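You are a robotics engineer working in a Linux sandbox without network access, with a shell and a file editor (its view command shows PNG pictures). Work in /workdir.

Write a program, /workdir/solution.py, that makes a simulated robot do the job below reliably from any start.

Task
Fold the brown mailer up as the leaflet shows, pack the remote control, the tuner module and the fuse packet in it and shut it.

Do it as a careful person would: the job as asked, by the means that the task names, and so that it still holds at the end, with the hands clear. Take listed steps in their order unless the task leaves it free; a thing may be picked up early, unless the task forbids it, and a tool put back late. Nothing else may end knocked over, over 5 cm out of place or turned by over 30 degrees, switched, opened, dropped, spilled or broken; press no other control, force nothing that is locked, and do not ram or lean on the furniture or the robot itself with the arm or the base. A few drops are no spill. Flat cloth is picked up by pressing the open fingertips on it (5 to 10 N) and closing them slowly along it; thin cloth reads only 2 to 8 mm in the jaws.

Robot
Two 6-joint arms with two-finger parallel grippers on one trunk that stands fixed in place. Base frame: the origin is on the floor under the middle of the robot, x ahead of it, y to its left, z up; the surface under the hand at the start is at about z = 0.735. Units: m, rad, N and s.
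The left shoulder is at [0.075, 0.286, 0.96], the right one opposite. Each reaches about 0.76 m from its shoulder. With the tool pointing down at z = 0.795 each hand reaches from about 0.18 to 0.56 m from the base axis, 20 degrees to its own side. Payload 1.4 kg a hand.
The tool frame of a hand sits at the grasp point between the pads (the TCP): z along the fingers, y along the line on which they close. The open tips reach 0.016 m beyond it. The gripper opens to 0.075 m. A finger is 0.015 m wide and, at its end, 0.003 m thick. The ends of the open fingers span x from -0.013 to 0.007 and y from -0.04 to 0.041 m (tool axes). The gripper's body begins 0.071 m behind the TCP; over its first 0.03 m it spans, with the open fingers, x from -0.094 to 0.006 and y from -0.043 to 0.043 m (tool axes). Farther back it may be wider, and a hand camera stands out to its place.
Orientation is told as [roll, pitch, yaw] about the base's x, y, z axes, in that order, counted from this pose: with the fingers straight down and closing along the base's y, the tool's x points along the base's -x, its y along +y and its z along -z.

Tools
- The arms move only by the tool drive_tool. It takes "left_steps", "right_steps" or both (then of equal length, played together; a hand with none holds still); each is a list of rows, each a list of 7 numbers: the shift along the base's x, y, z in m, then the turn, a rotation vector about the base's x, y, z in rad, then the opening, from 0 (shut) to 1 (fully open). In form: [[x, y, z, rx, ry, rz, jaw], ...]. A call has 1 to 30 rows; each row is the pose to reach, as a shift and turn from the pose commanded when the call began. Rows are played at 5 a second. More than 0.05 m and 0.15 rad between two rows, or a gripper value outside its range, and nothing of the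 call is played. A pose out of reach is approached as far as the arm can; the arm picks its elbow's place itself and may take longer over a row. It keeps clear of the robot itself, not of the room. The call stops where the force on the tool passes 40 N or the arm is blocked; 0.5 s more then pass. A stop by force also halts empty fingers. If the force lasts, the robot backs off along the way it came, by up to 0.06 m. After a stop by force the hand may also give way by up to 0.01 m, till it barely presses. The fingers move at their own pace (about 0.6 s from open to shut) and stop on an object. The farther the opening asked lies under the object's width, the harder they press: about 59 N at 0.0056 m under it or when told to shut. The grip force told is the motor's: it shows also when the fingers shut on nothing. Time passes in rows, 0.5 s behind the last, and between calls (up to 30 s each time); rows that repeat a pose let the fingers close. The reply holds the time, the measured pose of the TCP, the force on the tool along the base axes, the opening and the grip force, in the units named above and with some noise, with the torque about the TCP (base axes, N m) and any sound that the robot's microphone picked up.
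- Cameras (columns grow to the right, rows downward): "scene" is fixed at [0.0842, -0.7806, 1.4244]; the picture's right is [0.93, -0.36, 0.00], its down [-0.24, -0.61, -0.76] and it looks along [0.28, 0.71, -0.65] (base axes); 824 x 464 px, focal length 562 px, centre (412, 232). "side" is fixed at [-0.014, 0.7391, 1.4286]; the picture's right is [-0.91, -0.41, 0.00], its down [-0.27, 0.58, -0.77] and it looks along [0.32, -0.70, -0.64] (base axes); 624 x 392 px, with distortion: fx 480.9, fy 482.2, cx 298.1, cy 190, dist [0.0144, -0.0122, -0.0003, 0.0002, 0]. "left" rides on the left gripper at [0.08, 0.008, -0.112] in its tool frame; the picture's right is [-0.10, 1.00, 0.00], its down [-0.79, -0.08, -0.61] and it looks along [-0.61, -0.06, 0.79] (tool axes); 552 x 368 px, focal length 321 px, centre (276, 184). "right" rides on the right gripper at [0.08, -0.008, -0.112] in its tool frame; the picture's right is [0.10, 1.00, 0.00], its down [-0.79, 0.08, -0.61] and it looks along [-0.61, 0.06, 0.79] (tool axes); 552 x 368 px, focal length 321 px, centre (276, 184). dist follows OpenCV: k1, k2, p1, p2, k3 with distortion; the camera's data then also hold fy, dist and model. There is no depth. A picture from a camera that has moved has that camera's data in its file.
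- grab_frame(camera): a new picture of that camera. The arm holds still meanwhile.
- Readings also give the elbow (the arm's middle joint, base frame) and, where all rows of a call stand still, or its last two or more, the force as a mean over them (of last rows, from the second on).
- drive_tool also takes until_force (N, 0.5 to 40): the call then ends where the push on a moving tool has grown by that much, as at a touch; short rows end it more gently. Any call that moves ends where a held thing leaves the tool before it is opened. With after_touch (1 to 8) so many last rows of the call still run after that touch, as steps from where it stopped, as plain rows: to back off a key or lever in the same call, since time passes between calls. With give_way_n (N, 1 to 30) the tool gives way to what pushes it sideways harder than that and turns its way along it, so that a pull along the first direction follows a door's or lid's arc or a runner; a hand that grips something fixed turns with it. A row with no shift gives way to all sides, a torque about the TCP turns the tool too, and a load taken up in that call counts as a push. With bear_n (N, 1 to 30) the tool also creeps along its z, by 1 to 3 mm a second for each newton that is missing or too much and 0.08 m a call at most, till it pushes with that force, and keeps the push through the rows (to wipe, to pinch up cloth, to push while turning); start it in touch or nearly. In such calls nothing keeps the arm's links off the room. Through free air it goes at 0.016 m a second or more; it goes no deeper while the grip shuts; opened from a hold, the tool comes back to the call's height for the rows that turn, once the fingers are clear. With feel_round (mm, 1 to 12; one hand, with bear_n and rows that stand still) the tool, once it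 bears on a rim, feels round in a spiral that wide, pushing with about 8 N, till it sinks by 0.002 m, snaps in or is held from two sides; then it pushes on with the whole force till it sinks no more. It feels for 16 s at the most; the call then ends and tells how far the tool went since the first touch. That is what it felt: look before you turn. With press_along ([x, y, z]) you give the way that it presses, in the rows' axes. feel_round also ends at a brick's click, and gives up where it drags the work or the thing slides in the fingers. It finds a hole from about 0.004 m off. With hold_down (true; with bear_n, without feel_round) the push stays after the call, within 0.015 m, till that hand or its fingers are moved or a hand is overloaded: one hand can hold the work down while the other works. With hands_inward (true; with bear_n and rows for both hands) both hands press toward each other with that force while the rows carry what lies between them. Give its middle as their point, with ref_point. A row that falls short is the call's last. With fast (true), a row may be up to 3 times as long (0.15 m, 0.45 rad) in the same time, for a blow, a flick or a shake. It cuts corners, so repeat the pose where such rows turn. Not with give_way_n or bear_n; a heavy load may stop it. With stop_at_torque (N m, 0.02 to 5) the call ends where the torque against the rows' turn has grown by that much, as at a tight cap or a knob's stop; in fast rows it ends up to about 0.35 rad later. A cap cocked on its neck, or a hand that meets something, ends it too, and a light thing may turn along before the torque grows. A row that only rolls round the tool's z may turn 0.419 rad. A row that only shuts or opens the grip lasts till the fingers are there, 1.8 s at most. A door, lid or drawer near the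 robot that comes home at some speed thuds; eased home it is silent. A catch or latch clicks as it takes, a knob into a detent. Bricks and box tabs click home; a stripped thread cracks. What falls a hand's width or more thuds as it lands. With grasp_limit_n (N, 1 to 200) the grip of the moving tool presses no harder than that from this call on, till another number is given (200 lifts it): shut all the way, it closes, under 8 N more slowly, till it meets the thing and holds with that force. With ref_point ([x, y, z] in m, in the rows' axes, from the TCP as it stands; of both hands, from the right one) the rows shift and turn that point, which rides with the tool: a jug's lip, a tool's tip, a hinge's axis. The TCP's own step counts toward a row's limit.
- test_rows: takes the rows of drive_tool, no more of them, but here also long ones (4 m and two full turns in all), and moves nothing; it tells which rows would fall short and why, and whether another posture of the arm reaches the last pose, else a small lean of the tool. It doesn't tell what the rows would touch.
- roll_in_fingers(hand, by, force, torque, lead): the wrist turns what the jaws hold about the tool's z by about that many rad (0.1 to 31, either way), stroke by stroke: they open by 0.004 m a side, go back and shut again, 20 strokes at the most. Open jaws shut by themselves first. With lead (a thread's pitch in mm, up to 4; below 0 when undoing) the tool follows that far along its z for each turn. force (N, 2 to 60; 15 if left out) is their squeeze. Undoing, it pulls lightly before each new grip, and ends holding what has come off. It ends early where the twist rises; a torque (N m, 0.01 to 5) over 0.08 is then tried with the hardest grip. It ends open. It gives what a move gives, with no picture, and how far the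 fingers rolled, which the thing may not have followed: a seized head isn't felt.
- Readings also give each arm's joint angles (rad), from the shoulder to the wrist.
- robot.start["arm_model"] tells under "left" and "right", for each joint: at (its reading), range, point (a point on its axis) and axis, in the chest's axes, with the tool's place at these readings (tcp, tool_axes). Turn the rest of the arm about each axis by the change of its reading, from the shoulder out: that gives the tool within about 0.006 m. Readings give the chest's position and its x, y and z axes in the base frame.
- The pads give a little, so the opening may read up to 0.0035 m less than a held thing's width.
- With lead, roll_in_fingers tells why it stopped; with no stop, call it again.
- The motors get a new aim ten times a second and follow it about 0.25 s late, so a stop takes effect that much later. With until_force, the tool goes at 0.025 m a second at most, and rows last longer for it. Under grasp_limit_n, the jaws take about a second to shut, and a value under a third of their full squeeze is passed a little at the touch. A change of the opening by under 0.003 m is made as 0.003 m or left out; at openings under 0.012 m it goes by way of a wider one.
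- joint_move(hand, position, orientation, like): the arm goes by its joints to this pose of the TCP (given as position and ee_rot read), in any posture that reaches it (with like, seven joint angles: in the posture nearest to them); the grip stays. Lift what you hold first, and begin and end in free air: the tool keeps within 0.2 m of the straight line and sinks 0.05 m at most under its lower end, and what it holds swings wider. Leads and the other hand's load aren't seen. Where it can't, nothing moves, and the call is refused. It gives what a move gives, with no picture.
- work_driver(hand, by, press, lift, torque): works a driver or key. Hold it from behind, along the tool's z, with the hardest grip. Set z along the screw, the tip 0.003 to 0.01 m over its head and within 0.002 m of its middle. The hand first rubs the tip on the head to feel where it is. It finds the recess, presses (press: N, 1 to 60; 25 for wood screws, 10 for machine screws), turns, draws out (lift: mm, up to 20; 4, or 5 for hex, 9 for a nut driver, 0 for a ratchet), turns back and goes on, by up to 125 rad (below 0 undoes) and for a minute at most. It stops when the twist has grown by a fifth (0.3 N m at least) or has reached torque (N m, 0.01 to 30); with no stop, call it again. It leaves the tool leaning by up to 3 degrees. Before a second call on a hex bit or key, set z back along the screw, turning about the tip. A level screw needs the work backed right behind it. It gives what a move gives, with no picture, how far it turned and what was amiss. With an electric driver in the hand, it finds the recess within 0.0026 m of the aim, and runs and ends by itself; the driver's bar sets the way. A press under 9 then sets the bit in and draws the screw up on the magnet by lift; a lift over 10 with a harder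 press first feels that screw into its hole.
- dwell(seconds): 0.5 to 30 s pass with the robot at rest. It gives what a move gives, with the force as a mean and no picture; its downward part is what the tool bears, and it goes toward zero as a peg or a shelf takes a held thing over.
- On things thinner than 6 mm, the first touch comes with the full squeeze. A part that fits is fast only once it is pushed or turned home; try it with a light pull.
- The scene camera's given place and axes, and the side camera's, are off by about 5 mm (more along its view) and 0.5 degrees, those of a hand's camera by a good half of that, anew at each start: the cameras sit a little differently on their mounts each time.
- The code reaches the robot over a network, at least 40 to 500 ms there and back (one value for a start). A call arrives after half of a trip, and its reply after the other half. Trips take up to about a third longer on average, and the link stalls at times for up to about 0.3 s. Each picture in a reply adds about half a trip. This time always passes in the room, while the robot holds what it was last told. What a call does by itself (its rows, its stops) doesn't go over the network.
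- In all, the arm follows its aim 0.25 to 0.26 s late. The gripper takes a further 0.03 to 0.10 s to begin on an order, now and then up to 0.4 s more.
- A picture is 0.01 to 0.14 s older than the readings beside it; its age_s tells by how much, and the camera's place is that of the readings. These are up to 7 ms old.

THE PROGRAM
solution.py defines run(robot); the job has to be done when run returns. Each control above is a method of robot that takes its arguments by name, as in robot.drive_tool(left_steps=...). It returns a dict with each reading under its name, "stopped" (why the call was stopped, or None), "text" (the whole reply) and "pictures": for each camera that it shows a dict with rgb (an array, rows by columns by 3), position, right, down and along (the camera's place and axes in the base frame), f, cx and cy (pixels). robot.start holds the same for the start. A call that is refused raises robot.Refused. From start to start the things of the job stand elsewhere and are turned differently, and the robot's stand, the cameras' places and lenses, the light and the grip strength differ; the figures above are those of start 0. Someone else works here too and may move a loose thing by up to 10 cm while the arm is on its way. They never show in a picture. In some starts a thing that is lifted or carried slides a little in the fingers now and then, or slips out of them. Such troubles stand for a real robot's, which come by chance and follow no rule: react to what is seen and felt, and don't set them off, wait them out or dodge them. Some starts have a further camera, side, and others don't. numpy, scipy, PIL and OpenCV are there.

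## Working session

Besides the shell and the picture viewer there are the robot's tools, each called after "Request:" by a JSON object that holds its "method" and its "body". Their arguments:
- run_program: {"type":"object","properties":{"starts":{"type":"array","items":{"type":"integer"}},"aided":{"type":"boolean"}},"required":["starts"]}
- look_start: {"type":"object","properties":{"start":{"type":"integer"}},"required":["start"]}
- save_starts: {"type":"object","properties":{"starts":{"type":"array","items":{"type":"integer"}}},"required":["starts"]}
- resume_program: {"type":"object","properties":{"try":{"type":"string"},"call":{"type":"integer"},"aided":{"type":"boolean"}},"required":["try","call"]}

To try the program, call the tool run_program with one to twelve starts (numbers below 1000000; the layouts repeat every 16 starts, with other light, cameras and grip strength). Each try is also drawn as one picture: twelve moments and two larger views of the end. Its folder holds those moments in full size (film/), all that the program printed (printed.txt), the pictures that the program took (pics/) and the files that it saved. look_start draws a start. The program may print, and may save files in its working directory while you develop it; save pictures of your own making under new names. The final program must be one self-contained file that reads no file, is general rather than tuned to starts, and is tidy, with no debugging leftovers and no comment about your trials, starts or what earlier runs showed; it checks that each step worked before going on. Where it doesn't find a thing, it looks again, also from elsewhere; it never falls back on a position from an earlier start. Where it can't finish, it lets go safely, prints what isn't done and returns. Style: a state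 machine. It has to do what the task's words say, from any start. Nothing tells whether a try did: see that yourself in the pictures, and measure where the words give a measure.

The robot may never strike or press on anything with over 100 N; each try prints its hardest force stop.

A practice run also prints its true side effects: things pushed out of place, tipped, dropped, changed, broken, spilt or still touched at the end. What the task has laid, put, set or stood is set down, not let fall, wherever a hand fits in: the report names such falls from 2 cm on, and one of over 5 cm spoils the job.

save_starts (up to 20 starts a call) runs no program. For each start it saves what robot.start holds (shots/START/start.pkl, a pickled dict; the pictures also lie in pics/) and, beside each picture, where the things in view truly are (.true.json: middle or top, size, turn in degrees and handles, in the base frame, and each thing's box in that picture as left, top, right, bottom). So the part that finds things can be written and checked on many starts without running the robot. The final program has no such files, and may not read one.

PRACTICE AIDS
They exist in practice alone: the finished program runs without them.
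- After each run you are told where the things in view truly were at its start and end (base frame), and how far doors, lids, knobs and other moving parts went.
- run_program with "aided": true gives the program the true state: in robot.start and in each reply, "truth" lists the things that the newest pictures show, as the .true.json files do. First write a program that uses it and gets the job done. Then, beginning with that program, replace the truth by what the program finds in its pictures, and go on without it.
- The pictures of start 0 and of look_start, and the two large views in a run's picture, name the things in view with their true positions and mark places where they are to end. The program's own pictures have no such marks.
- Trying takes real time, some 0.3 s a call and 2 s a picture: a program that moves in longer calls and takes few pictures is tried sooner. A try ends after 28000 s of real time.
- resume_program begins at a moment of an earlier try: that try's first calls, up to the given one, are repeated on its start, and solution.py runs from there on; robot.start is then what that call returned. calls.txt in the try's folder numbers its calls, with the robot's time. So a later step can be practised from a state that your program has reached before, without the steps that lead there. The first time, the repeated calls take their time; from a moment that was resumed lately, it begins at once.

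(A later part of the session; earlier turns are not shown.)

```bash
cd /workdir/dev && sed -n 300,560p ops.py
```

```text
    def let_go(self, hands, gap=0.03):
        self.go(hands, Way(gap=gap, rows=2))
        self.park(hands)

    def lock_side(self, hand):
        """Works the top crease, then sweeps the tabs over their slots under load and presses till they click."""
        press, self.rig.heard = self.astride, ""
        for attempt, force in enumerate((29, 31, 33, 31, 33, 35)):
            if attempt % 2 == 0:
                self.go(hand, press(15, 14, 4), press(15, 34, 2), press(force, 34), press(force, 25), press(force, 34),
                        press(3, 34), press(3, 14))
            self.go(hand, press(force - 4, 14, 6), press(force - 4, 14, 2), press(force - 4, 7, 4), press(force - 4, 16),
                    press(force + 1, 16, 2), press(force + 1, 16), press(10, 16))
            if "click" in self.rig.heard:
                return
        raise Trouble("the tabs do not click home")

    def choose_grasp(self, hand, spot, yaw):
        """The most upright grasp across a lying thing's width, and the axes with which it then goes into the tray."""
        rig = self.rig
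        origin, B = place(rig.pose)
        margin = 0.02 * unit([spot[0] - 0.06, spot[1] - 0.3 * SIDE[hand], 0])
        options = [(abs(lean - 5) + 2.5 * abs(tilt) - 4 * np.cos(yaw + turn), lean, tilt, turn)
                   for lean in range(-20, 41, 5) for tilt in range(-25, 26, 5) for turn in (0, np.pi)]
        for _, lean, tilt, turn in sorted(options):
            R = rz(yaw + turn) @ across(tilt, lean)
            parts = spot + HAND_PARTS @ R.T
            near = np.abs((parts - origin) @ B)
            if (parts[:, 0].min() > 0.19 and not np.any((near[:, 0] < 0.095) & (near[:, 1] < 0.185))
                    and all(rig.arms[hand].solve(spot + shift, R, 0.1) is not None for shift in (0, margin, margin + 0.05 * Z))
                    and rig.reaches(hand, Way(at(-6, 0, 100), along(lean, 12)), margin=0)):
                return (*rig.own(hand, spot, R), along(lean, 12))
        raise Trouble("a thing lies out of reach")

    def edge_grip(self, panel, point, slant, angles, back=0.0, **more):
        """Waypoint of a hand whose jaws take the lid's flap or wing between them, from above and outside."""
        angles = {"back": 90, **angles}
        slant = np.radians(slant)
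        R = folded(angles)[panel][0] @ rz(slant) @ tool(-X, Y)
        return Way(on(panel, point, angles) - back * R[:, 2], R, **more)

    def crease_flap(self, hand, force):
        """Turns the flap over in the jaws as far as the wrist goes, then opens them and pushes on with the upper finger."""
        def grip(flap, back=0.0, lid=0.0, **more):
            return self.edge_grip("flap", at(286, 35, 1.5), 50, {"flap": flap, "lid": lid}, back, **more)

        def push(flap, gap, share=1.0, rows=2):
            R, load = grip(72).R, share * force * (np.interp(flap, (74, 100), (0.08, 0.3)) * X - Z)
            upper = R[:, 1] * np.sign(R[2, 1]) * (gap - 3) / 2000
            return Way(grip(flap).p - upper, R, gap / 1000, load, speed=0.06, rows=rows)

        lid, flap = self.angles["lid"], min(self.angles["flap"], 74 - self.angles["lid"])
        self.go(hand, Way(at(-10, 200, 250), speed=0.25), grip(flap, 0.065, lid, gap=0.06, speed=0.25, swing=True),
                grip(flap, 0, lid), Way(gap=0, rows=4))
        self.check_card(hand)
        self.go(hand, *[grip(a, 0, b, force=(0.5, 0, -4.5), torque=-0.16 * Y) for a, b in np.linspace((flap, lid), (74, 0), 8)])
        self.go(hand, push(74, 14), push(85, 24), push(98, 32), push(110, 36), push(110, 36, rows=3))
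        self.go(hand, push(90, 32, 0.4), push(74, 30, 0), grip(58), grip(58, 0.06), Way(at(-40, 190, 230), speed=0.25))
        self.park(hand, 0)
        self.see({"lid": 0, "flap": 55})

    def crease_wings(self):
        def grip(wing, back=0.0, **more):
            return self.edge_grip("left wing", at(184, 122, 1.5), 70, {"left wing": wing}, back, **more)

        self.go(HANDS, grip(0, 0.06, gap=0.06, speed=0.25, swing=True), grip(0), Way(gap=0, rows=4), Way(force=-3 * Z))
        self.check_card(HANDS)
        for hand in HANDS:
            self.go(hand, *[grip(a, force=-3 * Z, torque=0.14 * Z) for a in np.linspace(0, 110, 9)[1:]],
                    Way(force=-3 * Z, torque=0.14 * Z, rows=2), *[grip(a, force=-3 * Z) for a in (95, 80, 65, 52)])
        self.go(HANDS, Way(gap=0.024, rows=2), grip(52, 0.05))
        self.park(HANDS, 0)
        self.see({"left wing": 51, "right wing": 51})

    def flatten_wings(self, hands):
        def pin(wing, off=0.0):
            tip = on("left wing", at(180, 130, -off), {"back": 90, "left wing": wing})
            gap, R = min(0.07, 0.062 - tip[0] + 0.012 * (wing < 110)), along(np.interp(wing, (60, 150), (58, 72)))
            return Way(tip + X * gap / 2, R, gap, speed=0.08)

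        start = min(self.angles[hand + " wing"] for hand in hands)
        self.go(hands, Way(at(38, 170, 145), along(55), 0.03, speed=0.2, swing=True), pin(start, 14),
                *[pin(a) for a in (*np.linspace(start, 105, 5), 120, 135, 150, 165)], Way(rows=15))
        self.go(hands, *[pin(a, 4) for a in (140, 115, 90)], Way(at(30, 150, 145)))
        self.park(hands, 0)
        self.see({hand + " wing": 91 for hand in hands})

    def tuck(self, hand):
        """Takes the lid's end between the fingertips, so that one bends the flap in while the other leads the lid down."""
        def corner(lid, flap, pitch, force, spare=0.0, spot=283):
            angles, R = {"back": 90, "lid": lid, "flap": flap}, along(np.interp(flap, (60, 105), (44, 32)), pitch)
            tip, crease = on("flap", at(spot, 20, 0), angles), on("lid", at(237, 20, 0), angles)
            normal = folded(angles)["lid"][0][:, 2]
            gap = (tip - crease) @ normal / -(R[:, 1] @ normal) + spare
            backward = np.interp(flap, (55, 90), (0, 0.28)) * (pitch == 0)
            return Way(tip + R[:, 1] * gap / 2 + sole(along(32)), R, gap, force * (backward * X - Z), speed=0.06)

        def press(lid, force, off=0.0):
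            R = along(32)
            p = on("lid", at(208, 20, -off), {"back": 90, "lid": lid})
            return Way(p - 0.03 * X + sole(R), R, 0.06, -force * Z, speed=0.06)

        lid, flap = self.angles["lid"], self.angles["flap"]
        first = corner(lid, flap, 0, 0, 0.016, 288)
        bending = [(lid + 2, a) for a in np.linspace(flap, 108, 6)[1:]]
        self.go(hand, Way(first.p + at(0, 115, 14), first.R, first.gap, speed=0.25, swing=True), Way(first.p + at(4, 0, 12)), first,
                *[corner(b, a, 0, min(4.5, (a - flap) / 6), 0.014, 288) for b, a in bending],
                corner(lid + 4, 116, 0, 4.5, 0.006, 285), *[corner(lid + 7, 119, 0, 4.5)] * 2)
        self.see({"lid": lid + 10, "flap": 120}, 6)
        p, R = self.rig.at(hand)
        reach = p - R[:, 1] * self.rig.arms[hand].gap_read / 2 - sole(R) - on("lid", at(237, 20, 0), self.angles)
        if np.degrees(np.arctan2(-reach[0], reach[2])) - self.angles["lid"] < 113 or np.hypot(reach[0], reach[2]) < 0.035:
            self.go(hand, *[corner(b, a, 0, 0, 0.02, 288) for b, a in bending[::-1]], Way(first.p + at(0, 115, 14)))
            self.angles.update({"lid": lid + 8, "flap": 58})
            raise Trouble("the flap did not bend far enough")
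        self.go(hand, *[corner(a, 119, 0.6 * a, 3.5, -0.002) for a in np.linspace(lid + 18, 46, 4)],
                *[corner(a, 119, 0.6 * a, 2.5, -0.003) for a in (54, 60, 64)])
        self.go(hand, press(69, 3), press(80, 5), press(91, 8), Way(force=-10 * Z, rows=10), press(90, 0), press(90, 0, 50))
        self.park(hand)
        self.see({"lid": 90, "flap": 90}, 20)

    def centre(self):
        """Carries the tray by its side walls to where both hands reach its lid."""
        def grip(z, gap, **more):
            return Way(at(0, 94.5, z), across(4, 30), gap, **more)

        self.go(HANDS, grip(110, 0.045, speed=0.25, swing=True), grip(48, 0.045), Way(gap=0.0085, rows=1), Way(rows=3), grip(52, None))
        self.rig.pose = np.array([LID_X, np.clip(self.rig.pose[1], -0.02, 0.02), 0.0])
        self.go(HANDS, grip(52, None, speed=0.06), grip(47, None), Way(gap=0.04, rows=3), grip(100, None))
        self.park(HANDS)
        self.see()

    def press_lid(self, hand):
        R = along(25, 3)
        p = at(-32, 10, 73) + sole(R)
        self.go(hand, Way(p + 0.07 * Z, R, 0, speed=0.25, swing=True), Way(p + 0.03 * Z), Way(p, force=-6 * Z, speed=0.05),
                Way(force=-18 * Z, rows=4), Way(force=-18 * Z, rows=5), Way(rows=2), Way(p + 0.04 * Z))
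        self.park(hand)
        self.see()

    def span(self, hand):
        """Keeps both long walls upright: the palm drags the front ear down, then the fingertips pinch the back ear."""
        R = across(0, 45)

        def palm(wall, push=(0, 0, 0), rise=0.0, pinch=0.0, **more):
            p = on("left front ear", at(-124, 110, 1.5), {"front": wall, "left front ear": 90}) + rise * Z
            return Way(p - R @ PALM_EDGE, R, force=push - pinch * Z, torque=np.cross(R @ PALM_EDGE, push), **more)

        wall = self.angles["front"] - 2
        self.go(hand, Way(gap=0.044, rows=2), palm(wall, rise=0.018, speed=0.08), palm(wall, rise=0.005, gap=0.034, rows=2),
                palm(wall, (1, 0, -4), rows=2), palm(wall, (4, 0, -6)), palm(90, (4, 0, -7), rows=5), palm(90, (3, 0, -10), rows=3),
                palm(90, (3, 0, -9), gap=0, rows=4), palm(90, (2, 0, -8), pinch=12, rows=3))
        self.check_card(hand)

    def figures(self):
        x, y, yaw = self.rig.pose
        return np.array([1000 * x, 1000 * y, np.degrees(yaw), *self.angles.values()])

    def see(self, bent=(), spread=10, hands=()):
        """Measures the mailer's place and creases; those in bent are expected at new angles."""
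        self.angles.update(bent)
        for moved, others in ((5, 3), (36, 3), (12, 15)):
            loose = [0.3 if name in self.fast else 2 if "top" in name else max(spread * (name in bent), others)
                     for name in self.angles]
            fit = Fit(self.rig.views(hands), self.figures(), np.array([moved, moved, moved / 3, *loose]))
            if fit.quality > 0.55:
                x, y, yaw = fit.figures[:3]
                self.rig.pose = np.array([x / 1000, y / 1000, np.radians(yaw)])
                self.angles = dict(zip(self.angles, fit.figures[3:]))
                return
            parked = [hand for hand in HANDS if self.rig.arms[hand].parked]
            if parked:
                self.park(parked, 0, at(moved, 10, 25))
        raise Trouble("the mailer is not to be made out")

    def bend(self, hand):
        return self.angles[hand + " top"] + self.angles[hand + " inner"]

    def check_card(self, hands):
        if not all(0.001 < self.rig.arms[hand].gap_read < 0.008 for hand in listed(hands)):
            raise Trouble("the jaws have missed the card")

    def locate(self, views, name, centre, reach, floor=BOARD_Z):
        """Where a thing lies on a floor of this height and its yaw, or None."""
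        top, shape = floor + THINGS[name][2], Shape(self.figures())
        for view in views:
            shape.cover(view, top)
        found = find_thing(views, name, np.append(centre[:2], top), reach)
        return found and (np.append(found[0][:2], floor + 0.002), found[1])

    def in_tray(self, name, level):
        return self.locate(self.rig.views(), name, self.rig.pose, 0.07, BOARD_Z + CARD + LAYER * level)

    def search(self, name):
        """Looks for a thing on the board, with the hands' cameras from one place after another."""
        for lookout in (None, at(-50, 390, 205), at(40, 320, 190), at(-40, 520, 190), at(-120, 330, 205)):
            if lookout is not None:
                self.go(HANDS, Way(lookout, along(-12, 14), 0.075, speed=0.25, swing=True))
            found = self.locate(self.rig.views(HANDS), name, self.rig.pose, 0.68)
            if found and np.linalg.norm(found[0][:2] - self.rig.pose[:2]) > 0.075:
                return found
        return None

    def pick(self, name):
        """Takes a thing up from the board after a close look. Gives the hand and its axes for the tray, or None."""
        rig, (width, length, _), found = self.rig, THINGS[name], self.search(name)
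        if not found:
            return None
        hand = "left" if found[0][1] > rig.pose[1] else "right"
        self.park(OTHER[hand], 0)
        self.go(hand, Way(at(-30, 290, 150), speed=0.25))
        for _ in range(3):
            spot = found[0]
            p, R, _ = self.choose_grasp(hand, *found)
            views = [Way(p - 0.07 * R[:, 2] + 0.005 * Z + shift * unit(R[:, 0] * (1, 1, 0)), R, 0.075, speed=0.25, swing=True)
                     for shift in (length / 2 - 0.04, 0, -0.02)]
            self.go(hand, next((view for view in views if rig.reaches(hand, view)), views[1]))
            found = self.locate([rig.look(hand)], name, spot, 0.13) or self.locate(rig.views([hand]), name, spot, 0.15)
            if not found:
                raise Trouble(f"the {name} is no longer where it was seen")
            if np.linalg.norm(found[0] - spot) < 0.016:
                break
        p, R, over_tray = self.choose_grasp(hand, *found)
        p = p + sole(R) + abs(R[2, 1]) * width / 2 * Z
        self.go(hand, Way(p + 0.04 * Z, R, swing=True), Way(p + 0.015 * Z), Way(p, speed=0.04),
                Way(gap=width - 0.007, rows=3), Way(rows=2), Way(p + 0.02 * Z, speed=0.06))
        self.held = (hand, name, Way(p, R))
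        self.check_held()
        return hand, over_tray

    def check_held(self):
        hand, name, _ = self.held
        if abs(self.rig.arms[hand].gap_read - THINGS[name][0]) > 0.0045:
            raise Trouble(f"the {name} is not squarely in the jaws")

    def lay(self, hand, name, level, R):
        """Sets the held thing down in the middle of the tray."""
        rest = at(8, 0, 9 + 16 * level) + sole(R)
        self.go(hand, Way(rest + 0.012 * Z), Way(rest, speed=0.025), Way(rows=2))
        self.held = None
        self.go(hand, Way(gap=THINGS[name][0] + 0.009), Way(rows=2), Way(at(-6, 0, 100)), Way(at(-30, 150, 120), speed=0.25))
        self.park(hand, 0)
        self.see()

    def carry_in(self, hand, R):
        self.go(hand, Way(self.rig.at(hand, True)[0] + 0.025 * Z), Way(at(-30, 280, 110), R, speed=0.15, swing=True))
        self.check_held()
        self.carried.add(self.held[1])
        self.go(hand, Way(at(-6, 0, 100), speed=0.15))
        self.check_held()
```

```bash
cd /workdir/dev && cat arm.py
```

```text
# ---------------------------------------------------------------- the arms
STIFFNESS = np.array([80.0, 80.0, 80.0, 10.0, 10.0, 10.0])
PLAY = np.array([0.007, 0.009, 0.009, 0.023, 0.018, 0.018])
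PLAY_PER_LOAD = np.array([0, 0.0021, 0.0021, 0, 0, 0])
LAG = np.array([0, 0, 0, 0.42, 0.42, 0.42])
BACKLASH = 0.0022
MOST_ROWS = 30
MIRROR = np.array([1, -1, 1])
TIP = np.array([0.0, 0.0, 0.015])
ERROR_SPREAD = np.array([0.008, 0.012, 0.012, 0.06, 0.04, 0.04, 0.03, 0.03, 0.012] + [0.004] * 3 + [0.005] * 3)


class Trouble(Exception):
    """A step cannot go on as planned."""


def listed(hands):
    return [hands] if hands in HANDS else list(hands)


class Way:
    """A waypoint of the fingertips in the mailer's frame; place, axes and opening carry over where left out."""

    def __init__(self, p=None, R=None, gap=None, force=(0, 0, 0), torque=(0, 0, 0), speed=0.12, swing=False, rows=1):
        self.p, self.R, self.gap, self.load = p, R, gap, np.array([force, torque], float)
        self.speed, self.swing, self.rows = speed, swing, rows

    def mirrored(self):
        return Way(None if self.p is None else self.p * MIRROR,
                   None if self.R is None else self.R * np.outer(MIRROR, MIRROR),
                   self.gap, self.load[0] * MIRROR, -self.load[1] * MIRROR, self.speed, self.swing, self.rows)


class Arm:
    """One arm: the errors of its readings, and the commands that bring the fingertips where they are wanted."""

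    def __init__(self, hand, start):
        self.hand, self.side = hand, SIDE[hand]
        self.errors, self.misfit, self.sights, self.mount_seen = np.zeros(15), 0.0, [], None
        self.parked = self.unsure = False
        self.read(start)
        self.restart(self.q)
        self.gap = self.gap_read
        p, R = fk(hand, self.q)
        view = View(start["pictures"][hand])
        self.mount_p, self.mount_R = R.T @ (view.C - p), R.T @ view.R

    def read(self, reply):
        self.q = joints_from_reading(self.hand, reply[self.hand + "_joint angles"])
        self.gap_read = reply[self.hand + "_finger_gap"]

    def restart(self, q):
        self.command = self.wanted = self.aim = q
        self.heading, self.load = np.zeros(6), np.zeros((2, 3))

    def tcp(self, q, errors=None):
        errors = self.errors if errors is None else errors
        p, R = fk(self.hand, q + errors[:6])
        return p + errors[6:9], R

    def tip(self, q=None):
        p, R = self.tcp(self.q - BACKLASH * self.heading if q is None else q)
        return p + R @ TIP, R

    def solve(self, p, R, margin=0.03):
        q = ik(self.hand, p - R @ TIP - self.errors[6:9], R)
        if q is None:
            return None
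        q = q - self.errors[:6]
        return q if np.all(q > Q_LOW + margin) and np.all(q < Q_HIGH - margin) else None

    def camera(self, q, errors):
        p, R = self.tcp(q, errors)
        return p + R @ (self.mount_p + errors[9:12]), R @ rexp(errors[12:]) @ self.mount_R

    def learn(self, view, info):
        """Refits the errors of the readings with one more measured place of the hand's camera."""
        spread = np.linalg.inv(info) + np.diag(np.repeat([0.0012, 0.004], 3) ** 2)
        self.sights.append((view.q, view.C, view.R, np.linalg.cholesky(np.linalg.inv(spread)).T))
        self.refit()

    def refit(self):
        def misses(errors):
            out = [errors / ERROR_SPREAD]
            if self.mount_seen is not None:
                out.append((self.mount_p + errors[9:12] - self.mount_seen) / 0.0007)
            for q, C, R, weight in self.sights:
                C_model, R_model = self.camera(q, errors)
                out.append(weight @ np.append(C_model - C, rlog(R_model @ R.T)))
            return np.concatenate(out)

        fit = least_squares(misses, self.errors, x_scale=ERROR_SPREAD, loss="soft_l1", f_scale=2.5, max_nfev=8)
        self.errors, self.misfit = fit.x, fit.cost

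    def lead(self, q, load):
        """The command that brings the soft, rubbing joints to q while the fingertips exert a force and a torque."""
        step = q - self.aim
        self.heading = np.clip(self.heading + step / 0.002, -1, 1)
        self.aim, self.load = q, load
        points, axes, p, R = chain(self.hand, q + self.errors[:6])
        push = ((np.cross(p + R @ TIP - points, load[0]) + load[1]) * axes).sum(1)
        play = PLAY + BACKLASH + PLAY_PER_LOAD * np.abs(push - gravity_torque(points, axes, R))
        return np.clip(q + play * self.heading + LAG * step + push / STIFFNESS, Q_LOW + 0.012, Q_HIGH - 0.012)

    def row(self, step):
        (p0, R0), (p, R) = fk(self.hand, self.command), fk(self.hand, step[:6])
        return [*(p - p0).tolist(), *rlog(R @ R0.T).tolist(), float(np.clip(step[6] / 0.075, 0, 1))]


class Rig:
    """Both arms and the cameras, worked in the frame of the mailer, which is mirrored for the right hand."""

    def __init__(self, robot):
        self.robot = robot
        self.arms = {hand: Arm(hand, robot.start) for hand in HANDS}
        self.pose = np.array([0.4, 0.0, 0.0])
        self.fixed = {name: None for name in robot.start["pictures"] if name not in HANDS}
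        self.greys = {}
        self.heard = ""

    def take(self, reply):
        for arm in self.arms.values():
            arm.read(reply)
        self.heard += reply["text"]
        return reply

    def resync(self, hand):
        """Gives the arm a known command again, at the place where it stands."""
        arm = self.arms[hand]
        p, R = fk(hand, np.clip(arm.q, Q_LOW + 0.06, Q_HIGH - 0.06))
        self.take(self.robot.joint_move(hand=hand, position=p.tolist(),
                                        orientation=Rot.from_matrix(R @ DOWN).as_euler("xyz").tolist()))
        arm.restart(ik(hand, p, R))
        arm.unsure = False

    def own(self, hand, p, R):
        """A place and axes of the robot's frame as a hand's waypoints give them."""
        (origin, B), m = place(self.pose), MIRROR ** (hand == "right")
        return B.T @ (p - origin) * m, B.T @ R * np.outer(m, m)

    def at(self, hand, aimed=False):
        """Place and axes of a hand's fingertips, as read or as last aimed."""
        arm = self.arms[hand]
        return self.own(hand, *arm.tip(arm.aim if aimed else None))

    def reaches(self, hand, *ways, margin=0.06):
        origin, B = place(self.pose)
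        ways = [way if hand == "left" else way.mirrored() for way in ways]
        return all(self.arms[hand].solve(B @ way.p + origin, B @ way.R, margin) is not None for way in ways)

    def stretch(self, arm, way, state):
        """The straight piece from state to a waypoint: its rows needed, its sampler and its end."""
        origin, B = place(self.pose)
        q0, load0, gap0 = state
        p0, R0 = arm.tip(q0)
        p1 = p0 if way.p is None else B @ way.p + origin
        R1 = R0 if way.R is None else B @ way.R
        if way.swing:
            nearby = p1 + np.outer((0, -0.008, 0.008, -0.016, 0.016, -0.024, -0.032), unit(p1 - chain(arm.hand, q0)[0][0]))
            p1 = next((p for p in nearby if arm.solve(p, R1, -0.06) is not None), p1)
        load1, gap1, turn = way.load @ B.T, gap0 if way.gap is None else way.gap, rlog(R1 @ R0.T)

        def joints(u):
            q = arm.solve(p0 + u * (p1 - p0), rexp(u * turn) @ R0, -0.1)
            if q is None:
                raise Trouble(f"the {arm.hand} hand does not reach {np.round(p1, 3)}")
            return q

        q1 = joints(1)

        def sampler(u):
            return q0 + u * (q1 - q0) if way.swing else joints(u), load0 + u * (load1 - load0), gap0 + u * (gap1 - gap0)

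        rows = max(way.rows, 5 * np.linalg.norm(p1 - p0) / way.speed, np.linalg.norm(turn) / 0.135)
        return int(np.ceil(rows)), sampler, (q1, load1, gap1)

    def go(self, hands, *ways):
        """Takes one hand or both through the same waypoints."""
        self.move(dict.fromkeys(listed(hands), ways))

    def move(self, ways):
        """Takes each hand through its own waypoints; the hands pass theirs together."""
        ways = {self.arms[hand]: [way if hand == "left" else way.mirrored() for way in ways[hand]] for hand in ways}
        states, samples, plan = [(arm.aim, arm.load, arm.gap) for arm in ways], [], []
        for together in zip(*ways.values()):
            rows, samplers, states = zip(*map(self.stretch, ways, together, states))
            samples += [[sampler((i + 1) / max(rows)) for sampler in samplers] for i in range(max(rows))]
        for sample in samples + samples[-1:]:
            for arm, (q, load, gap) in zip(ways, sample):
                arm.wanted, arm.gap, arm.parked = arm.lead(q, load), gap, False
            plan.append([np.append(arm.wanted, arm.gap) for arm in self.arms.values()])
        self.play(np.array(plan), list(ways))

    def play(self, plan, moving):
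        """Sends both arms' joint commands and openings. A stop unloads both arms, which then take up their plan gently."""
        arms, stops, single = list(self.arms.values()), 0, 0
        while len(plan):
            rows, last = [], np.array([np.append(arm.command, gap) for arm, gap in zip(arms, plan[0, :, 6])])
            for step in plan:
                n = 1 + int(max(row_size(arm.hand, a[:6], b[:6]) for arm, a, b in zip(arms, last, step)))
                rows += list(np.linspace(last, step, n + 1)[1:])
                last = step
            plan, steps, count = np.array(rows), {}, 1 if single > 0 else MOST_ROWS
            for j, arm in enumerate(arms):
                if arm in moving or not np.allclose(arm.command, arm.wanted):
                    steps[arm.hand + "_steps"] = [arm.row(row) for row in plan[:count, j]]
            reply = self.take(self.robot.drive_tool(**steps))
            why = reply["stopped"]
            for arm, row in zip(arms, plan[:count][-1]):
                arm.command = row[:6]
                if why or arm.hand + " hand out of reach" in reply["text"]:
                    arm.command, arm.unsure = arm.q, True
            if not why:
                plan, single = plan[count:], single - 1
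                continue
            stops += 1 if "left the tool" in why else 3
            if stops >= 8:
                for arm in arms:
                    arm.restart(arm.q)
                raise Trouble(why.split(";")[0])
            plan = plan[min(int(re.search(r"row (\d+)", why + " row 1")[1]), len(plan)) - 1:]
            here = np.array([np.append(arm.q, gap) for arm, gap in zip(arms, plan[0, :, 6])])
            single = 7 if "blocked" in why else 0
            plan = np.concatenate([np.linspace(here, plan[0], max(single, 3) + 1)[1:-1], plan])

    def look(self, camera):
        """A new picture, with its camera where it truly is and the robot's own parts hidden."""
        view = View(self.robot.grab_frame(camera=camera)["pictures"][camera])
        view.grey, view.loose = self.greys.get(camera), (0.0015, 0.006) if camera in HANDS else (0.001, 0.001)
        if camera in HANDS:
            arm = self.arms[camera]
            R = view.R @ arm.mount_R.T
            q = ik(camera, view.C - R @ arm.mount_p, R)
            arm.q = arm.q if q is None else q
            view.q = arm.q - BACKLASH * arm.heading
            view.C, view.R = arm.camera(view.q, arm.errors)
        elif self.fixed[camera]:
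            view.C, view.R = self.fixed[camera]
        for hand, arm in self.arms.items():
            joints, axes, p, R = chain(hand, arm.q + arm.errors[:6])
            joints, p = joints + arm.errors[6:9], p + arm.errors[6:9]
            view.hide_gripper(p, R, arm.gap_read, 3 if hand != camera else 24 if arm.mount_seen is None else 6)
            if hand != camera:
                view.hide_arm(joints, axes, p, R)
        return view

    def calibrate(self):
        """Finds the flat blank and measures the arms and the cameras against it. Tells whether that worked."""
        for hand, arm in self.arms.items():
            arm.sights, arm.mount_seen = [], None
            self.resync(hand)
        self.pose = search_blank(self.look("scene"), (0.4, 0), 0.25, np.radians(np.arange(-24, 25, 3)))
        back = (0.36 - self.pose[0], -self.pose[1], 0)
        seen = {hand: [] for hand in HANDS}
        for p, z, x in (((0.0, 0.14, 0.17), (0.1, -0.15, -1), (-1, 0.7, 0)),
                        ((-0.02, 0.10, 0.11), (0.0, -0.8, -1), (-1, 0, 0)),
                        ((0.08, 0.11, 0.11), (0.5, -0.5, -1), (-0.4, 1, 0)),
                        ((0.03, 0.15, 0.12), (-0.05, -0.2, -1), (0.3, 1, 0)),
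                        ((-0.05, 0.21, 0.18), (0.15, -0.35, -1), (-0.4, 1, 0))):
            self.move({hand: [Way(p + 0.6 * MIRROR ** (hand == "right") * back, tool(z, x), 0.075, speed=0.22, swing=True)]
                       for hand in HANDS})
            for hand, arm in self.arms.items():
                view = self.look(hand)
                seen[hand].append(view)
                if len(arm.sights) < 2:
                    found = search_blank(view, self.pose[:2], 0.08, self.pose[2] + np.radians(np.arange(-9, 10, 3)))
                    (o1, B1), (o0, B0) = place(found), place(self.pose)
                    view.C, view.R = B0 @ B1.T @ (view.C - o1) + o0, B0 @ B1.T @ view.R
                info = fit_camera(view, self.pose, (24, 16, 10, 6, 4, 3, 2, 2))
                if info is not None:
                    arm.learn(view, info)
                    self.greys[hand] = board_tint(view, self.pose)
        for hand, arm in self.arms.items():
            arm.mount_seen = find_tips(seen[hand], arm.mount_p, arm.mount_R)
            arm.refit()
        for camera in self.fixed:
            view = self.look(camera)
            if fit_camera(view, self.pose, (12, 8, 6, 4, 3, 2, 2), (0.008, 0.012)) is not None:
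                self.fixed[camera], self.greys[camera] = (view.C, view.R), board_tint(view, self.pose)
        return all(len(arm.sights) > 2 and arm.mount_seen is not None and arm.misfit < 40 for arm in self.arms.values())

    def views(self, hands=()):
        """Pictures from the fixed cameras, the parked hands and these hands."""
        cameras = [name for name in self.greys if name not in HANDS or name in hands or self.arms[name].parked]
        return [self.look(camera) for camera in cameras]


def row_size(hand, a, b):
    """The step between two commands, as a share of the longest row allowed."""
    (p0, R0), (p1, R1) = fk(hand, a), fk(hand, b)
    return max(np.linalg.norm(p1 - p0) / 0.048, np.linalg.norm(rlog(R1 @ R0.T)) / 0.146)
```

```bash
cd /workdir/dev && cat kin.py model.py vis.py
```

```text
import re

import cv2
import numpy as np
from scipy.spatial.transform import Rotation as Rot

HANDS = ("left", "right")
SIDE = {"left": 1.0, "right": -1.0}
DOWN = np.diag([-1.0, 1.0, -1.0])
WRIST_TO_TCP = np.array([0.044, 0.0, 0.1663])
Q_LOW = np.array([-2.58, -1.535, -1.15, -3.106, -1.535, -2.059])
Q_HIGH = np.array([2.58, 2.059, 1.483, -0.035, 1.535, 2.059])


def rx(a):
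    c, s = np.cos(a), np.sin(a)
    return np.array([[1, 0, 0], [0, c, -s], [0, s, c]])


def ry(a):
    c, s = np.cos(a), np.sin(a)
    return np.array([[c, 0, s], [0, 1, 0], [-s, 0, c]])


def rz(a):
    c, s = np.cos(a), np.sin(a)
    return np.array([[c, -s, 0], [s, c, 0], [0, 0, 1]])


def rexp(v):
    return cv2.Rodrigues(np.asarray(v, float))[0]


def rlog(R):
    v = np.array([R[2, 1] - R[1, 2], R[0, 2] - R[2, 0], R[1, 0] - R[0, 1]]) / 2
    sine = np.linalg.norm(v)
    return v * np.arctan2(sine, (np.trace(R) - 1) / 2) / sine if sine > 1e-12 else v


def unit(v):
    v = np.asarray(v, float)
    return v / np.linalg.norm(v)


def joints_from_reading(hand, a):
    s = SIDE[hand]
    return np.array([-s * a[0], a[1], a[3] - np.pi / 2, a[4] - np.pi / 2, s * (a[5] - np.pi / 2), s * a[6]])


def chain(hand, q):
    """Points and axes of the six joints, and the tool's position and axes."""
    R1 = rz(q[0])
    p1 = np.array([0.06, 0.3 * SIDE[hand], 0.96])
    p2 = p1 + 0.02 * R1[:, 0]
    p3 = p2 + R1 @ ry(q[1]) @ [0, 0, 0.264]
    p4 = p3 + R1 @ ry(q[1] + q[2]) @ [0.245, 0, 0.06]
    R4 = R1 @ ry(q[1] + q[2] + q[3])
    p5 = p4 - 0.074 * R4[:, 2]
    R5 = R4 @ rx(q[4])
    R = R5 @ rz(q[5]) @ DOWN
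    axes = np.array([R1[:, 2], R1[:, 1], R1[:, 1], R1[:, 1], R4[:, 0], R5[:, 2]])
    return np.array([p1, p2, p3, p4, p5, p5]), axes, p5 + R @ WRIST_TO_TCP, R


def fk(hand, q):
    return chain(hand, q)[2:]


def ik(hand, p, R):
    """Joint angles for a TCP pose, or None where the arm is too short for it."""
    w = p - R @ WRIST_TO_TCP - [0.06, 0.3 * SIDE[hand], 0.96]
    q1 = np.arctan2(w[1], w[0])
    M = rz(-q1) @ R @ DOWN
    q5 = -np.arcsin(np.clip(M[1, 2], -1, 1))
    pitch = np.arctan2(M[0, 2], M[2, 2])
    q6 = np.arctan2(M[1, 0], M[1, 1])
    r = np.hypot(w[0], w[1]) - 0.02 + 0.074 * np.sin(pitch)
    z = w[2] + 0.074 * np.cos(pitch)
    upper, fore, d = 0.264, np.hypot(0.245, 0.06), np.hypot(r, z)
    if not 0.1 < d < upper + fore - 0.002:
        return None
    bend = np.arccos((d * d - upper ** 2 - fore ** 2) / (2 * upper * fore))
    q2 = np.arctan2(r, z) - np.arctan2(fore * np.sin(bend), upper + fore * np.cos(bend))
    q3 = bend - np.arctan2(0.245, 0.06)
    return np.array([q1, q2, q3, pitch - q2 - q3, q5, q6])


def gravity_torque(points, axes, R):
    """Torque of the arm's own weight about each joint."""
    links = ((1.47, (points[1] + points[2]) / 2), (0.98, (points[2] + points[3]) / 2),
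             (0.47, 0.3 * points[3] + 0.7 * points[4]), (0.9, points[4] + 0.06 * R[:, 2]))
    torque = np.zeros(6)
    for j in range(1, 5):
        lever = sum(m * (c - points[j]) for m, c in links[j - 1:])
        torque[j] = 9.81 * (lever[0] * axes[j, 1] - lever[1] * axes[j, 0])
    return torque


def tool(z, x):
    """Tool axes with the fingers along z and the camera's side toward x."""
    z = unit(z)
    x = unit(np.asarray(x, float) - z * np.dot(x, z))
    return np.array([x, np.cross(z, x), z]).T


# ---------------------------------------------------------------- the mailer's panels
def cut_blank():
    """Each panel of the flat blank: its parent, a point and the axis of its crease, and its outline."""
    def whole(half):
        return half + [(x, -y) for x, y in half[::-1]]

    panels = {
        "base": (None, (0, 0), (0, 1), whole([(-56.5, 98), (56.5, 98)])),
        "front": ("base", (-56.5, 0), (0, 1), whole([(-116, 4), (-121, 9.5), (-127, 11), (-127, 95), (-56.5, 95)])),
        "back": ("base", (56.5, 0), (0, -1), whole([(56.5, 95), (127, 95)])),
        "lid": ("back", (127, 0), (0, -1), whole([(127, 87), (237, 87)])),
        "flap": ("lid", (237, 0), (0, -1), whole([(237, 83), (283, 83), (295, 78), (301, 65)]))}
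    for hand, s in SIDE.items():
        ear = [(59, 95), (59, 143), (62, 146), (109, 146), (124, 121), (124, 95)]
        for name, parent, outline in (
                ("front ear", "front", [(-x, y) for x, y in ear[::-1]]),
                ("back ear", "back", ear),
                ("wing", "lid", [(129, 87), (131.5, 102), (138, 115), (155, 135), (176, 149), (207, 149), (230, 87)]),
                ("outer", "base", [(-57, 98), (-57, 169), (57, 169), (57, 98)]),
                ("top", hand + " outer", [(-52.7, 169), (-52.7, 176), (52.7, 176), (52.7, 169)]),
                ("inner", hand + " top", [(-52.7, 176), (-50, 245), (50, 245), (52.7, 176)])):
            panels[f"{hand} {name}"] = (parent, (0, s * outline[0][1]), (s, 0), [(x, s * y) for x, y in outline][::int(s)])
    return {name: (parent, np.array([*point, 1.5]) / 1000, np.array([*axis, 0.0]),
                   np.array([(x, y, 1.5) for x, y in outline]) / 1000)
            for name, (parent, point, axis, outline) in panels.items()}


PANELS = cut_blank()


def folded(angles):
    """Turn and shift of each panel for these angles of the creases (degrees)."""
    frames = {None: (np.eye(3), np.zeros(3))}
    for name, (parent, point, axis, _) in PANELS.items():
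        R, t = frames[parent]
        turn = rexp(axis * np.radians(angles.get(name, 0.0)))
        frames[name] = (R @ turn, t + R @ (point - turn @ point))
    return frames


def on(panel, point, angles):
    """Where a point of the flat blank gets to with its panel."""
    R, t = folded(angles)[panel]
    return R @ point + t


# ---------------------------------------------------------------- pictures of the flat blank
from scipy.ndimage import gaussian_filter1d
from scipy.optimize import least_squares

BOARD_Z = 0.746
CARD = 0.003
OUTLINE = 1e-3 * np.array([
    (-127, 11), (-127, 95), (-124, 95), (-124, 121), (-109, 146), (-62, 146), (-59, 143), (-59, 98), (-57, 98),
    (-57, 169), (-52.7, 169), (-52.7, 176), (-50, 244), (-39, 244), (-38, 247), (-20, 247), (-19, 244), (19, 244),
    (20, 247), (38, 247), (39, 244), (50, 244), (52.7, 176), (52.7, 169), (57, 169), (57, 98), (59, 98), (59, 143),
    (62, 146), (109, 146), (124, 121), (124, 95), (127, 95), (129, 88), (131.5, 102), (138, 115), (155, 135),
    (176, 149), (207, 149), (230, 87), (237, 87), (237, 83), (283, 83), (295, 78), (301, 65), (301, 0)])
FINGER_CUTS = 1e-3 * np.array([[(x, y, z) for x in (9, back) for y in (-1, thick)] for z, back, thick in
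                               ((15, -6, 2), (-15, -19, 8), (-53, -45, 23), (-75, -70, 24))])
FINGER = np.concatenate([FINGER_CUTS[:-1], FINGER_CUTS[1:]], axis=1)
BALL = np.array([unit(np.subtract(d, 1)) for d in np.ndindex(3, 3, 3) if d != (1, 1, 1)])
PALM = 1e-3 * np.array([(x, y, z) for x in (12, -94) for y in (-62, 62) for z in (-64, -100)])
SEEN_TIP = np.array([0.0055, 0.0380, 0.0125])


class View:
    """A picture with its camera; for a hand's camera also the pixels that the gripper hides."""

    def __init__(self, picture):
        self.rgb = picture["rgb"]
        self.C = np.array(picture["position"], float)
        u, _, v = np.linalg.svd(np.array([picture["right"], picture["down"], picture["along"]], float).T)
        self.R = u @ v
        self.f = np.array([picture["f"], picture.get("fy", picture["f"])], float)
        self.c = np.array([picture["cx"], picture["cy"]], float) - 0.5
        self.dist = np.array(picture.get("dist", np.zeros(5)), float)
        self.smooth = cv2.GaussianBlur(self.rgb.astype(np.float32), (0, 0), 0.7)
        self.brown = self.smooth[..., 0] - self.smooth[..., 2]
        self.log = np.log(self.smooth + 10)
        self.tint = self.log[..., 0] - self.log[..., 2]
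        self.free = np.ones(self.rgb.shape[:2], np.float32)

    def project(self, P):
        X = (P - self.C) @ self.R
        xy = X[..., :2] / np.maximum(X[..., 2:], 1e-3)
        r2 = np.minimum((xy ** 2).sum(-1, keepdims=True), 1.5)
        return xy * (1 + self.dist[0] * r2 + self.dist[1] * r2 ** 2) * self.f + self.c

    def ray(self, uv):
        xy = (np.asarray(uv, float) - self.c) / self.f
        return np.concatenate([xy, np.ones_like(xy[..., :1])], -1) @ self.R.T

    @staticmethod
    def sample(image, uv):
        return cv2.remap(image, np.clip(uv, -1e4, 1e4).astype(np.float32), None, cv2.INTER_LINEAR)

    def hide(self, points, margin=1):
        if ((points - self.C) @ self.R[:, 2]).max() > 0.03:
            hull = cv2.convexHull(np.clip(self.project(points), -5e3, 5e3).round().astype(np.int32))
            cv2.fillConvexPoly(self.free, hull, 0)
            cv2.polylines(self.free, [hull], True, 0, 2 * margin)

    def hide_gripper(self, p, R, gap, margin):
        for s in (1, -1):
            for part in FINGER:
                self.hide(((part + [0, gap / 2, 0]) * [1, s, 1]) @ R.T + p, margin)
        self.hide(PALM @ R.T + p, margin)

    def hide_arm(self, joints, axes, p, R):
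        for a, b, radius in ((joints[1], joints[2], 0.06), (joints[2], joints[3], 0.06), (joints[3], joints[4], 0.05),
                             (joints[4], joints[4] + 0.07 * axes[4], 0.042), (joints[4], joints[4] + 0.06 * R[:, 2], 0.042),
                             (p + R @ [-0.02, 0, -0.125], p + R @ [0.08, 0, -0.125], 0.014),
                             (p + R @ [0.08, 0, -0.12], p + R @ [0.09, 0, -0.128], 0.027)):
            self.hide(np.vstack([a + radius * BALL, b + radius * BALL]))


def outline_points():
    """Points along the flat blank's rim with their outward normals, without the narrow cuts."""
    points, normals = [], []
    for s in (1, -1):
        rim = OUTLINE * [1, s]
        for a, b in zip(rim[:-1], rim[1:]):
            length, t = np.linalg.norm(b - a), unit(b - a)
            for u in np.arange(0.003, length - 0.002, 0.004):
                p = a + t * u
                if not (0.056 < abs(p[0]) < 0.0605 and abs(p[1]) < 0.152):
                    points.append([p[0], p[1], CARD])
                    normals.append([-s * t[1], s * t[0], 0])
    return np.array(points), np.array(normals)


RIM, RIM_NORMAL = outline_points()


def place(pose):
    """Origin and axes of the mailer's frame for a pose (x, y, yaw)."""
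    return np.array([pose[0], pose[1], BOARD_Z]), rz(pose[2])


def search_blank(view, centre, reach, yaws):
    """Best pose of the flat blank within reach of centre."""
    cell, half = 0.003, 112
    n = half + int(reach / cell)
    gx, gy = np.meshgrid(*[c + cell * np.arange(-n, n + 1) for c in centre], indexing="ij")
    ground = np.stack([gx, gy, np.full_like(gx, BOARD_Z + CARD)], -1)
    uv = view.project(ground)
    free = (view.sample(view.free, uv) > 0.99).astype(np.float32)
    tint = view.sample(view.brown / (view.smooth[..., 0] + 60), uv)
    around = cv2.GaussianBlur(tint * free, (0, 0), 4) / (cv2.GaussianBlur(free, (0, 0), 4) + 1e-4)
    contrast = np.tanh((tint - around) / 0.06) * free
    best = (-1, None)
    for yaw in yaws:
        rim = np.vstack([OUTLINE, OUTLINE[::-1] * [1, -1]]) @ rz(yaw)[:2, :2].T
        shape = np.zeros((2 * half + 1,) * 2, np.float32)
        cv2.fillPoly(shape, [((rim[:, ::-1] / cell + half) * 16).round().astype(np.int32)], 1, shift=4)
        shape -= cv2.GaussianBlur(shape, (0, 0), 3)
        score = cv2.matchTemplate(contrast, shape / np.abs(shape).sum(), cv2.TM_CCORR)
        i, j = np.unravel_index(score.argmax(), score.shape)
        if score[i, j] > best[0]:
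            best = (score[i, j], np.array([gx[i + half, 0], gy[0, j + half], yaw]))
    return best[1]


def fit_camera(view, pose, reaches, loose=(0.03, 0.1)):
    """Moves the view's camera till the flat blank's rim fits; gives the fit's information matrix or None."""
    origin, B = place(pose)
    P, N = RIM @ B.T + origin, RIM_NORMAL @ B.T
    prior, moved = np.diag(np.repeat(loose, 3) ** -2.0), np.zeros(6)
    for reach in reaches:
        uv = view.project(P)
        n = (view.project(P + 1e-4 * np.cross(N, [0, 0, 1])) - uv)[:, ::-1] * [1, -1]
        n /= np.linalg.norm(n, axis=1, keepdims=True) + 1e-12
        n *= np.sign(((view.project(P + 1e-4 * N) - uv) * n).sum(1, keepdims=True))
        s = np.arange(-reach - 1, reach + 1.01, 0.25)
        line = uv[:, None] + n[:, None] * s[:, None]
        free = view.sample(view.free, line) > 0.99
        free = cv2.erode(free.astype(np.uint8), np.ones((1, 13), np.uint8))
        drop = -4 * gaussian_filter1d(view.sample(view.brown, line), 2.5, axis=1, order=1) * free
        k = (drop * np.exp(-0.3 * (s / reach) ** 2)).argmax(1)
        strength, shown = drop[np.arange(len(k)), k], free[:, len(s) // 2] > 0
        if shown.sum() < 40:
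            return None
        ok = shown & (np.abs(s[k]) < reach) & (strength > max(2.0, 0.4 * np.percentile(strength[shown], 75)))
        shifts = [np.broadcast_to(e, P.shape) for e in np.eye(3)] + [np.cross(e, P - view.C) for e in np.eye(3)]
        J = np.array([((view.project(P - 1e-5 * d) - uv) * n).sum(1) * 1e5 for d in shifts]).T[ok]
        miss, step, scale = s[k][ok], np.zeros(6), max(reach / 5, 0.5)
        for spread in (3, 2, 1, 1):
            w = 1 / (1 + ((miss - J @ step) / (spread * scale)) ** 2) / (2.5 * scale) ** 2
            info = J.T @ (J * w[:, None]) + prior
            step = np.linalg.solve(info, J.T @ (w * miss) - prior @ moved)
        moved += step
        view.C, view.R = view.C + step[:3], rexp(step[3:]) @ view.R
    good = (np.abs(miss - J @ step) < 1.0).sum()
    return info if good > max(60, 0.4 * shown.sum()) else None


def board_tint(view, pose):
    """The tint that the grey board round the flat blank has in a camera."""
    origin, B = place(pose)
    uv = view.project((RIM + 0.012 * RIM_NORMAL) @ B.T + origin)[None]
    return np.percentile(view.sample(view.tint, uv)[view.sample(view.free, uv) > 0.99], 40)


def find_tips(views, mount_p, mount_R):
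    """Where a hand's camera sits in its tool frame, from the open fingertips in several of its pictures."""
    card = np.max([v.brown / np.percentile(v.brown, 90) for v in views], axis=0)
    view, rows, aims = views[0], [], []
    for s in (1, -1):
        tip = SEEN_TIP * [1, s, 1]
        X = (np.array([tip, tip + [-0.006, 0.002 * s, -0.02]]) - mount_p) @ mount_R
        near, root = X[:, :2] / X[:, 2:] * view.f + view.c
        t = unit(near - root)
        a, b = np.meshgrid(np.arange(-45, 30, 0.25), np.arange(-35, 35.1, 0.5), indexing="ij")
        uv = near + a[..., None] * t + b[..., None] * [t[1], -t[0]]
        patch = View.sample(card, uv)
        labels = cv2.connectedComponents((patch < 0.55 * np.median(patch[-120:])).astype(np.uint8))[1]
        counts = np.bincount(labels[0], minlength=2)[1:]
        finger = labels == counts.argmax() + 1
        end = np.nonzero(finger.any(1))[0]
        if counts.max() == 0 or not 60 < end[-1] < len(patch) - 8:
            return None
        apex = uv[end[-1] - 6][finger[end[-1] - 6]].mean(0) + 1.5 * t
        d = unit(mount_R @ np.append((apex - view.c) / view.f, 1))
        rows.append(np.eye(3) - np.outer(d, d))
        aims.append(rows[-1] @ tip)
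    found = np.linalg.lstsq(np.vstack(rows), np.concatenate(aims), rcond=None)[0]
    return found if np.linalg.norm(found - mount_p) < 0.014 else None
```

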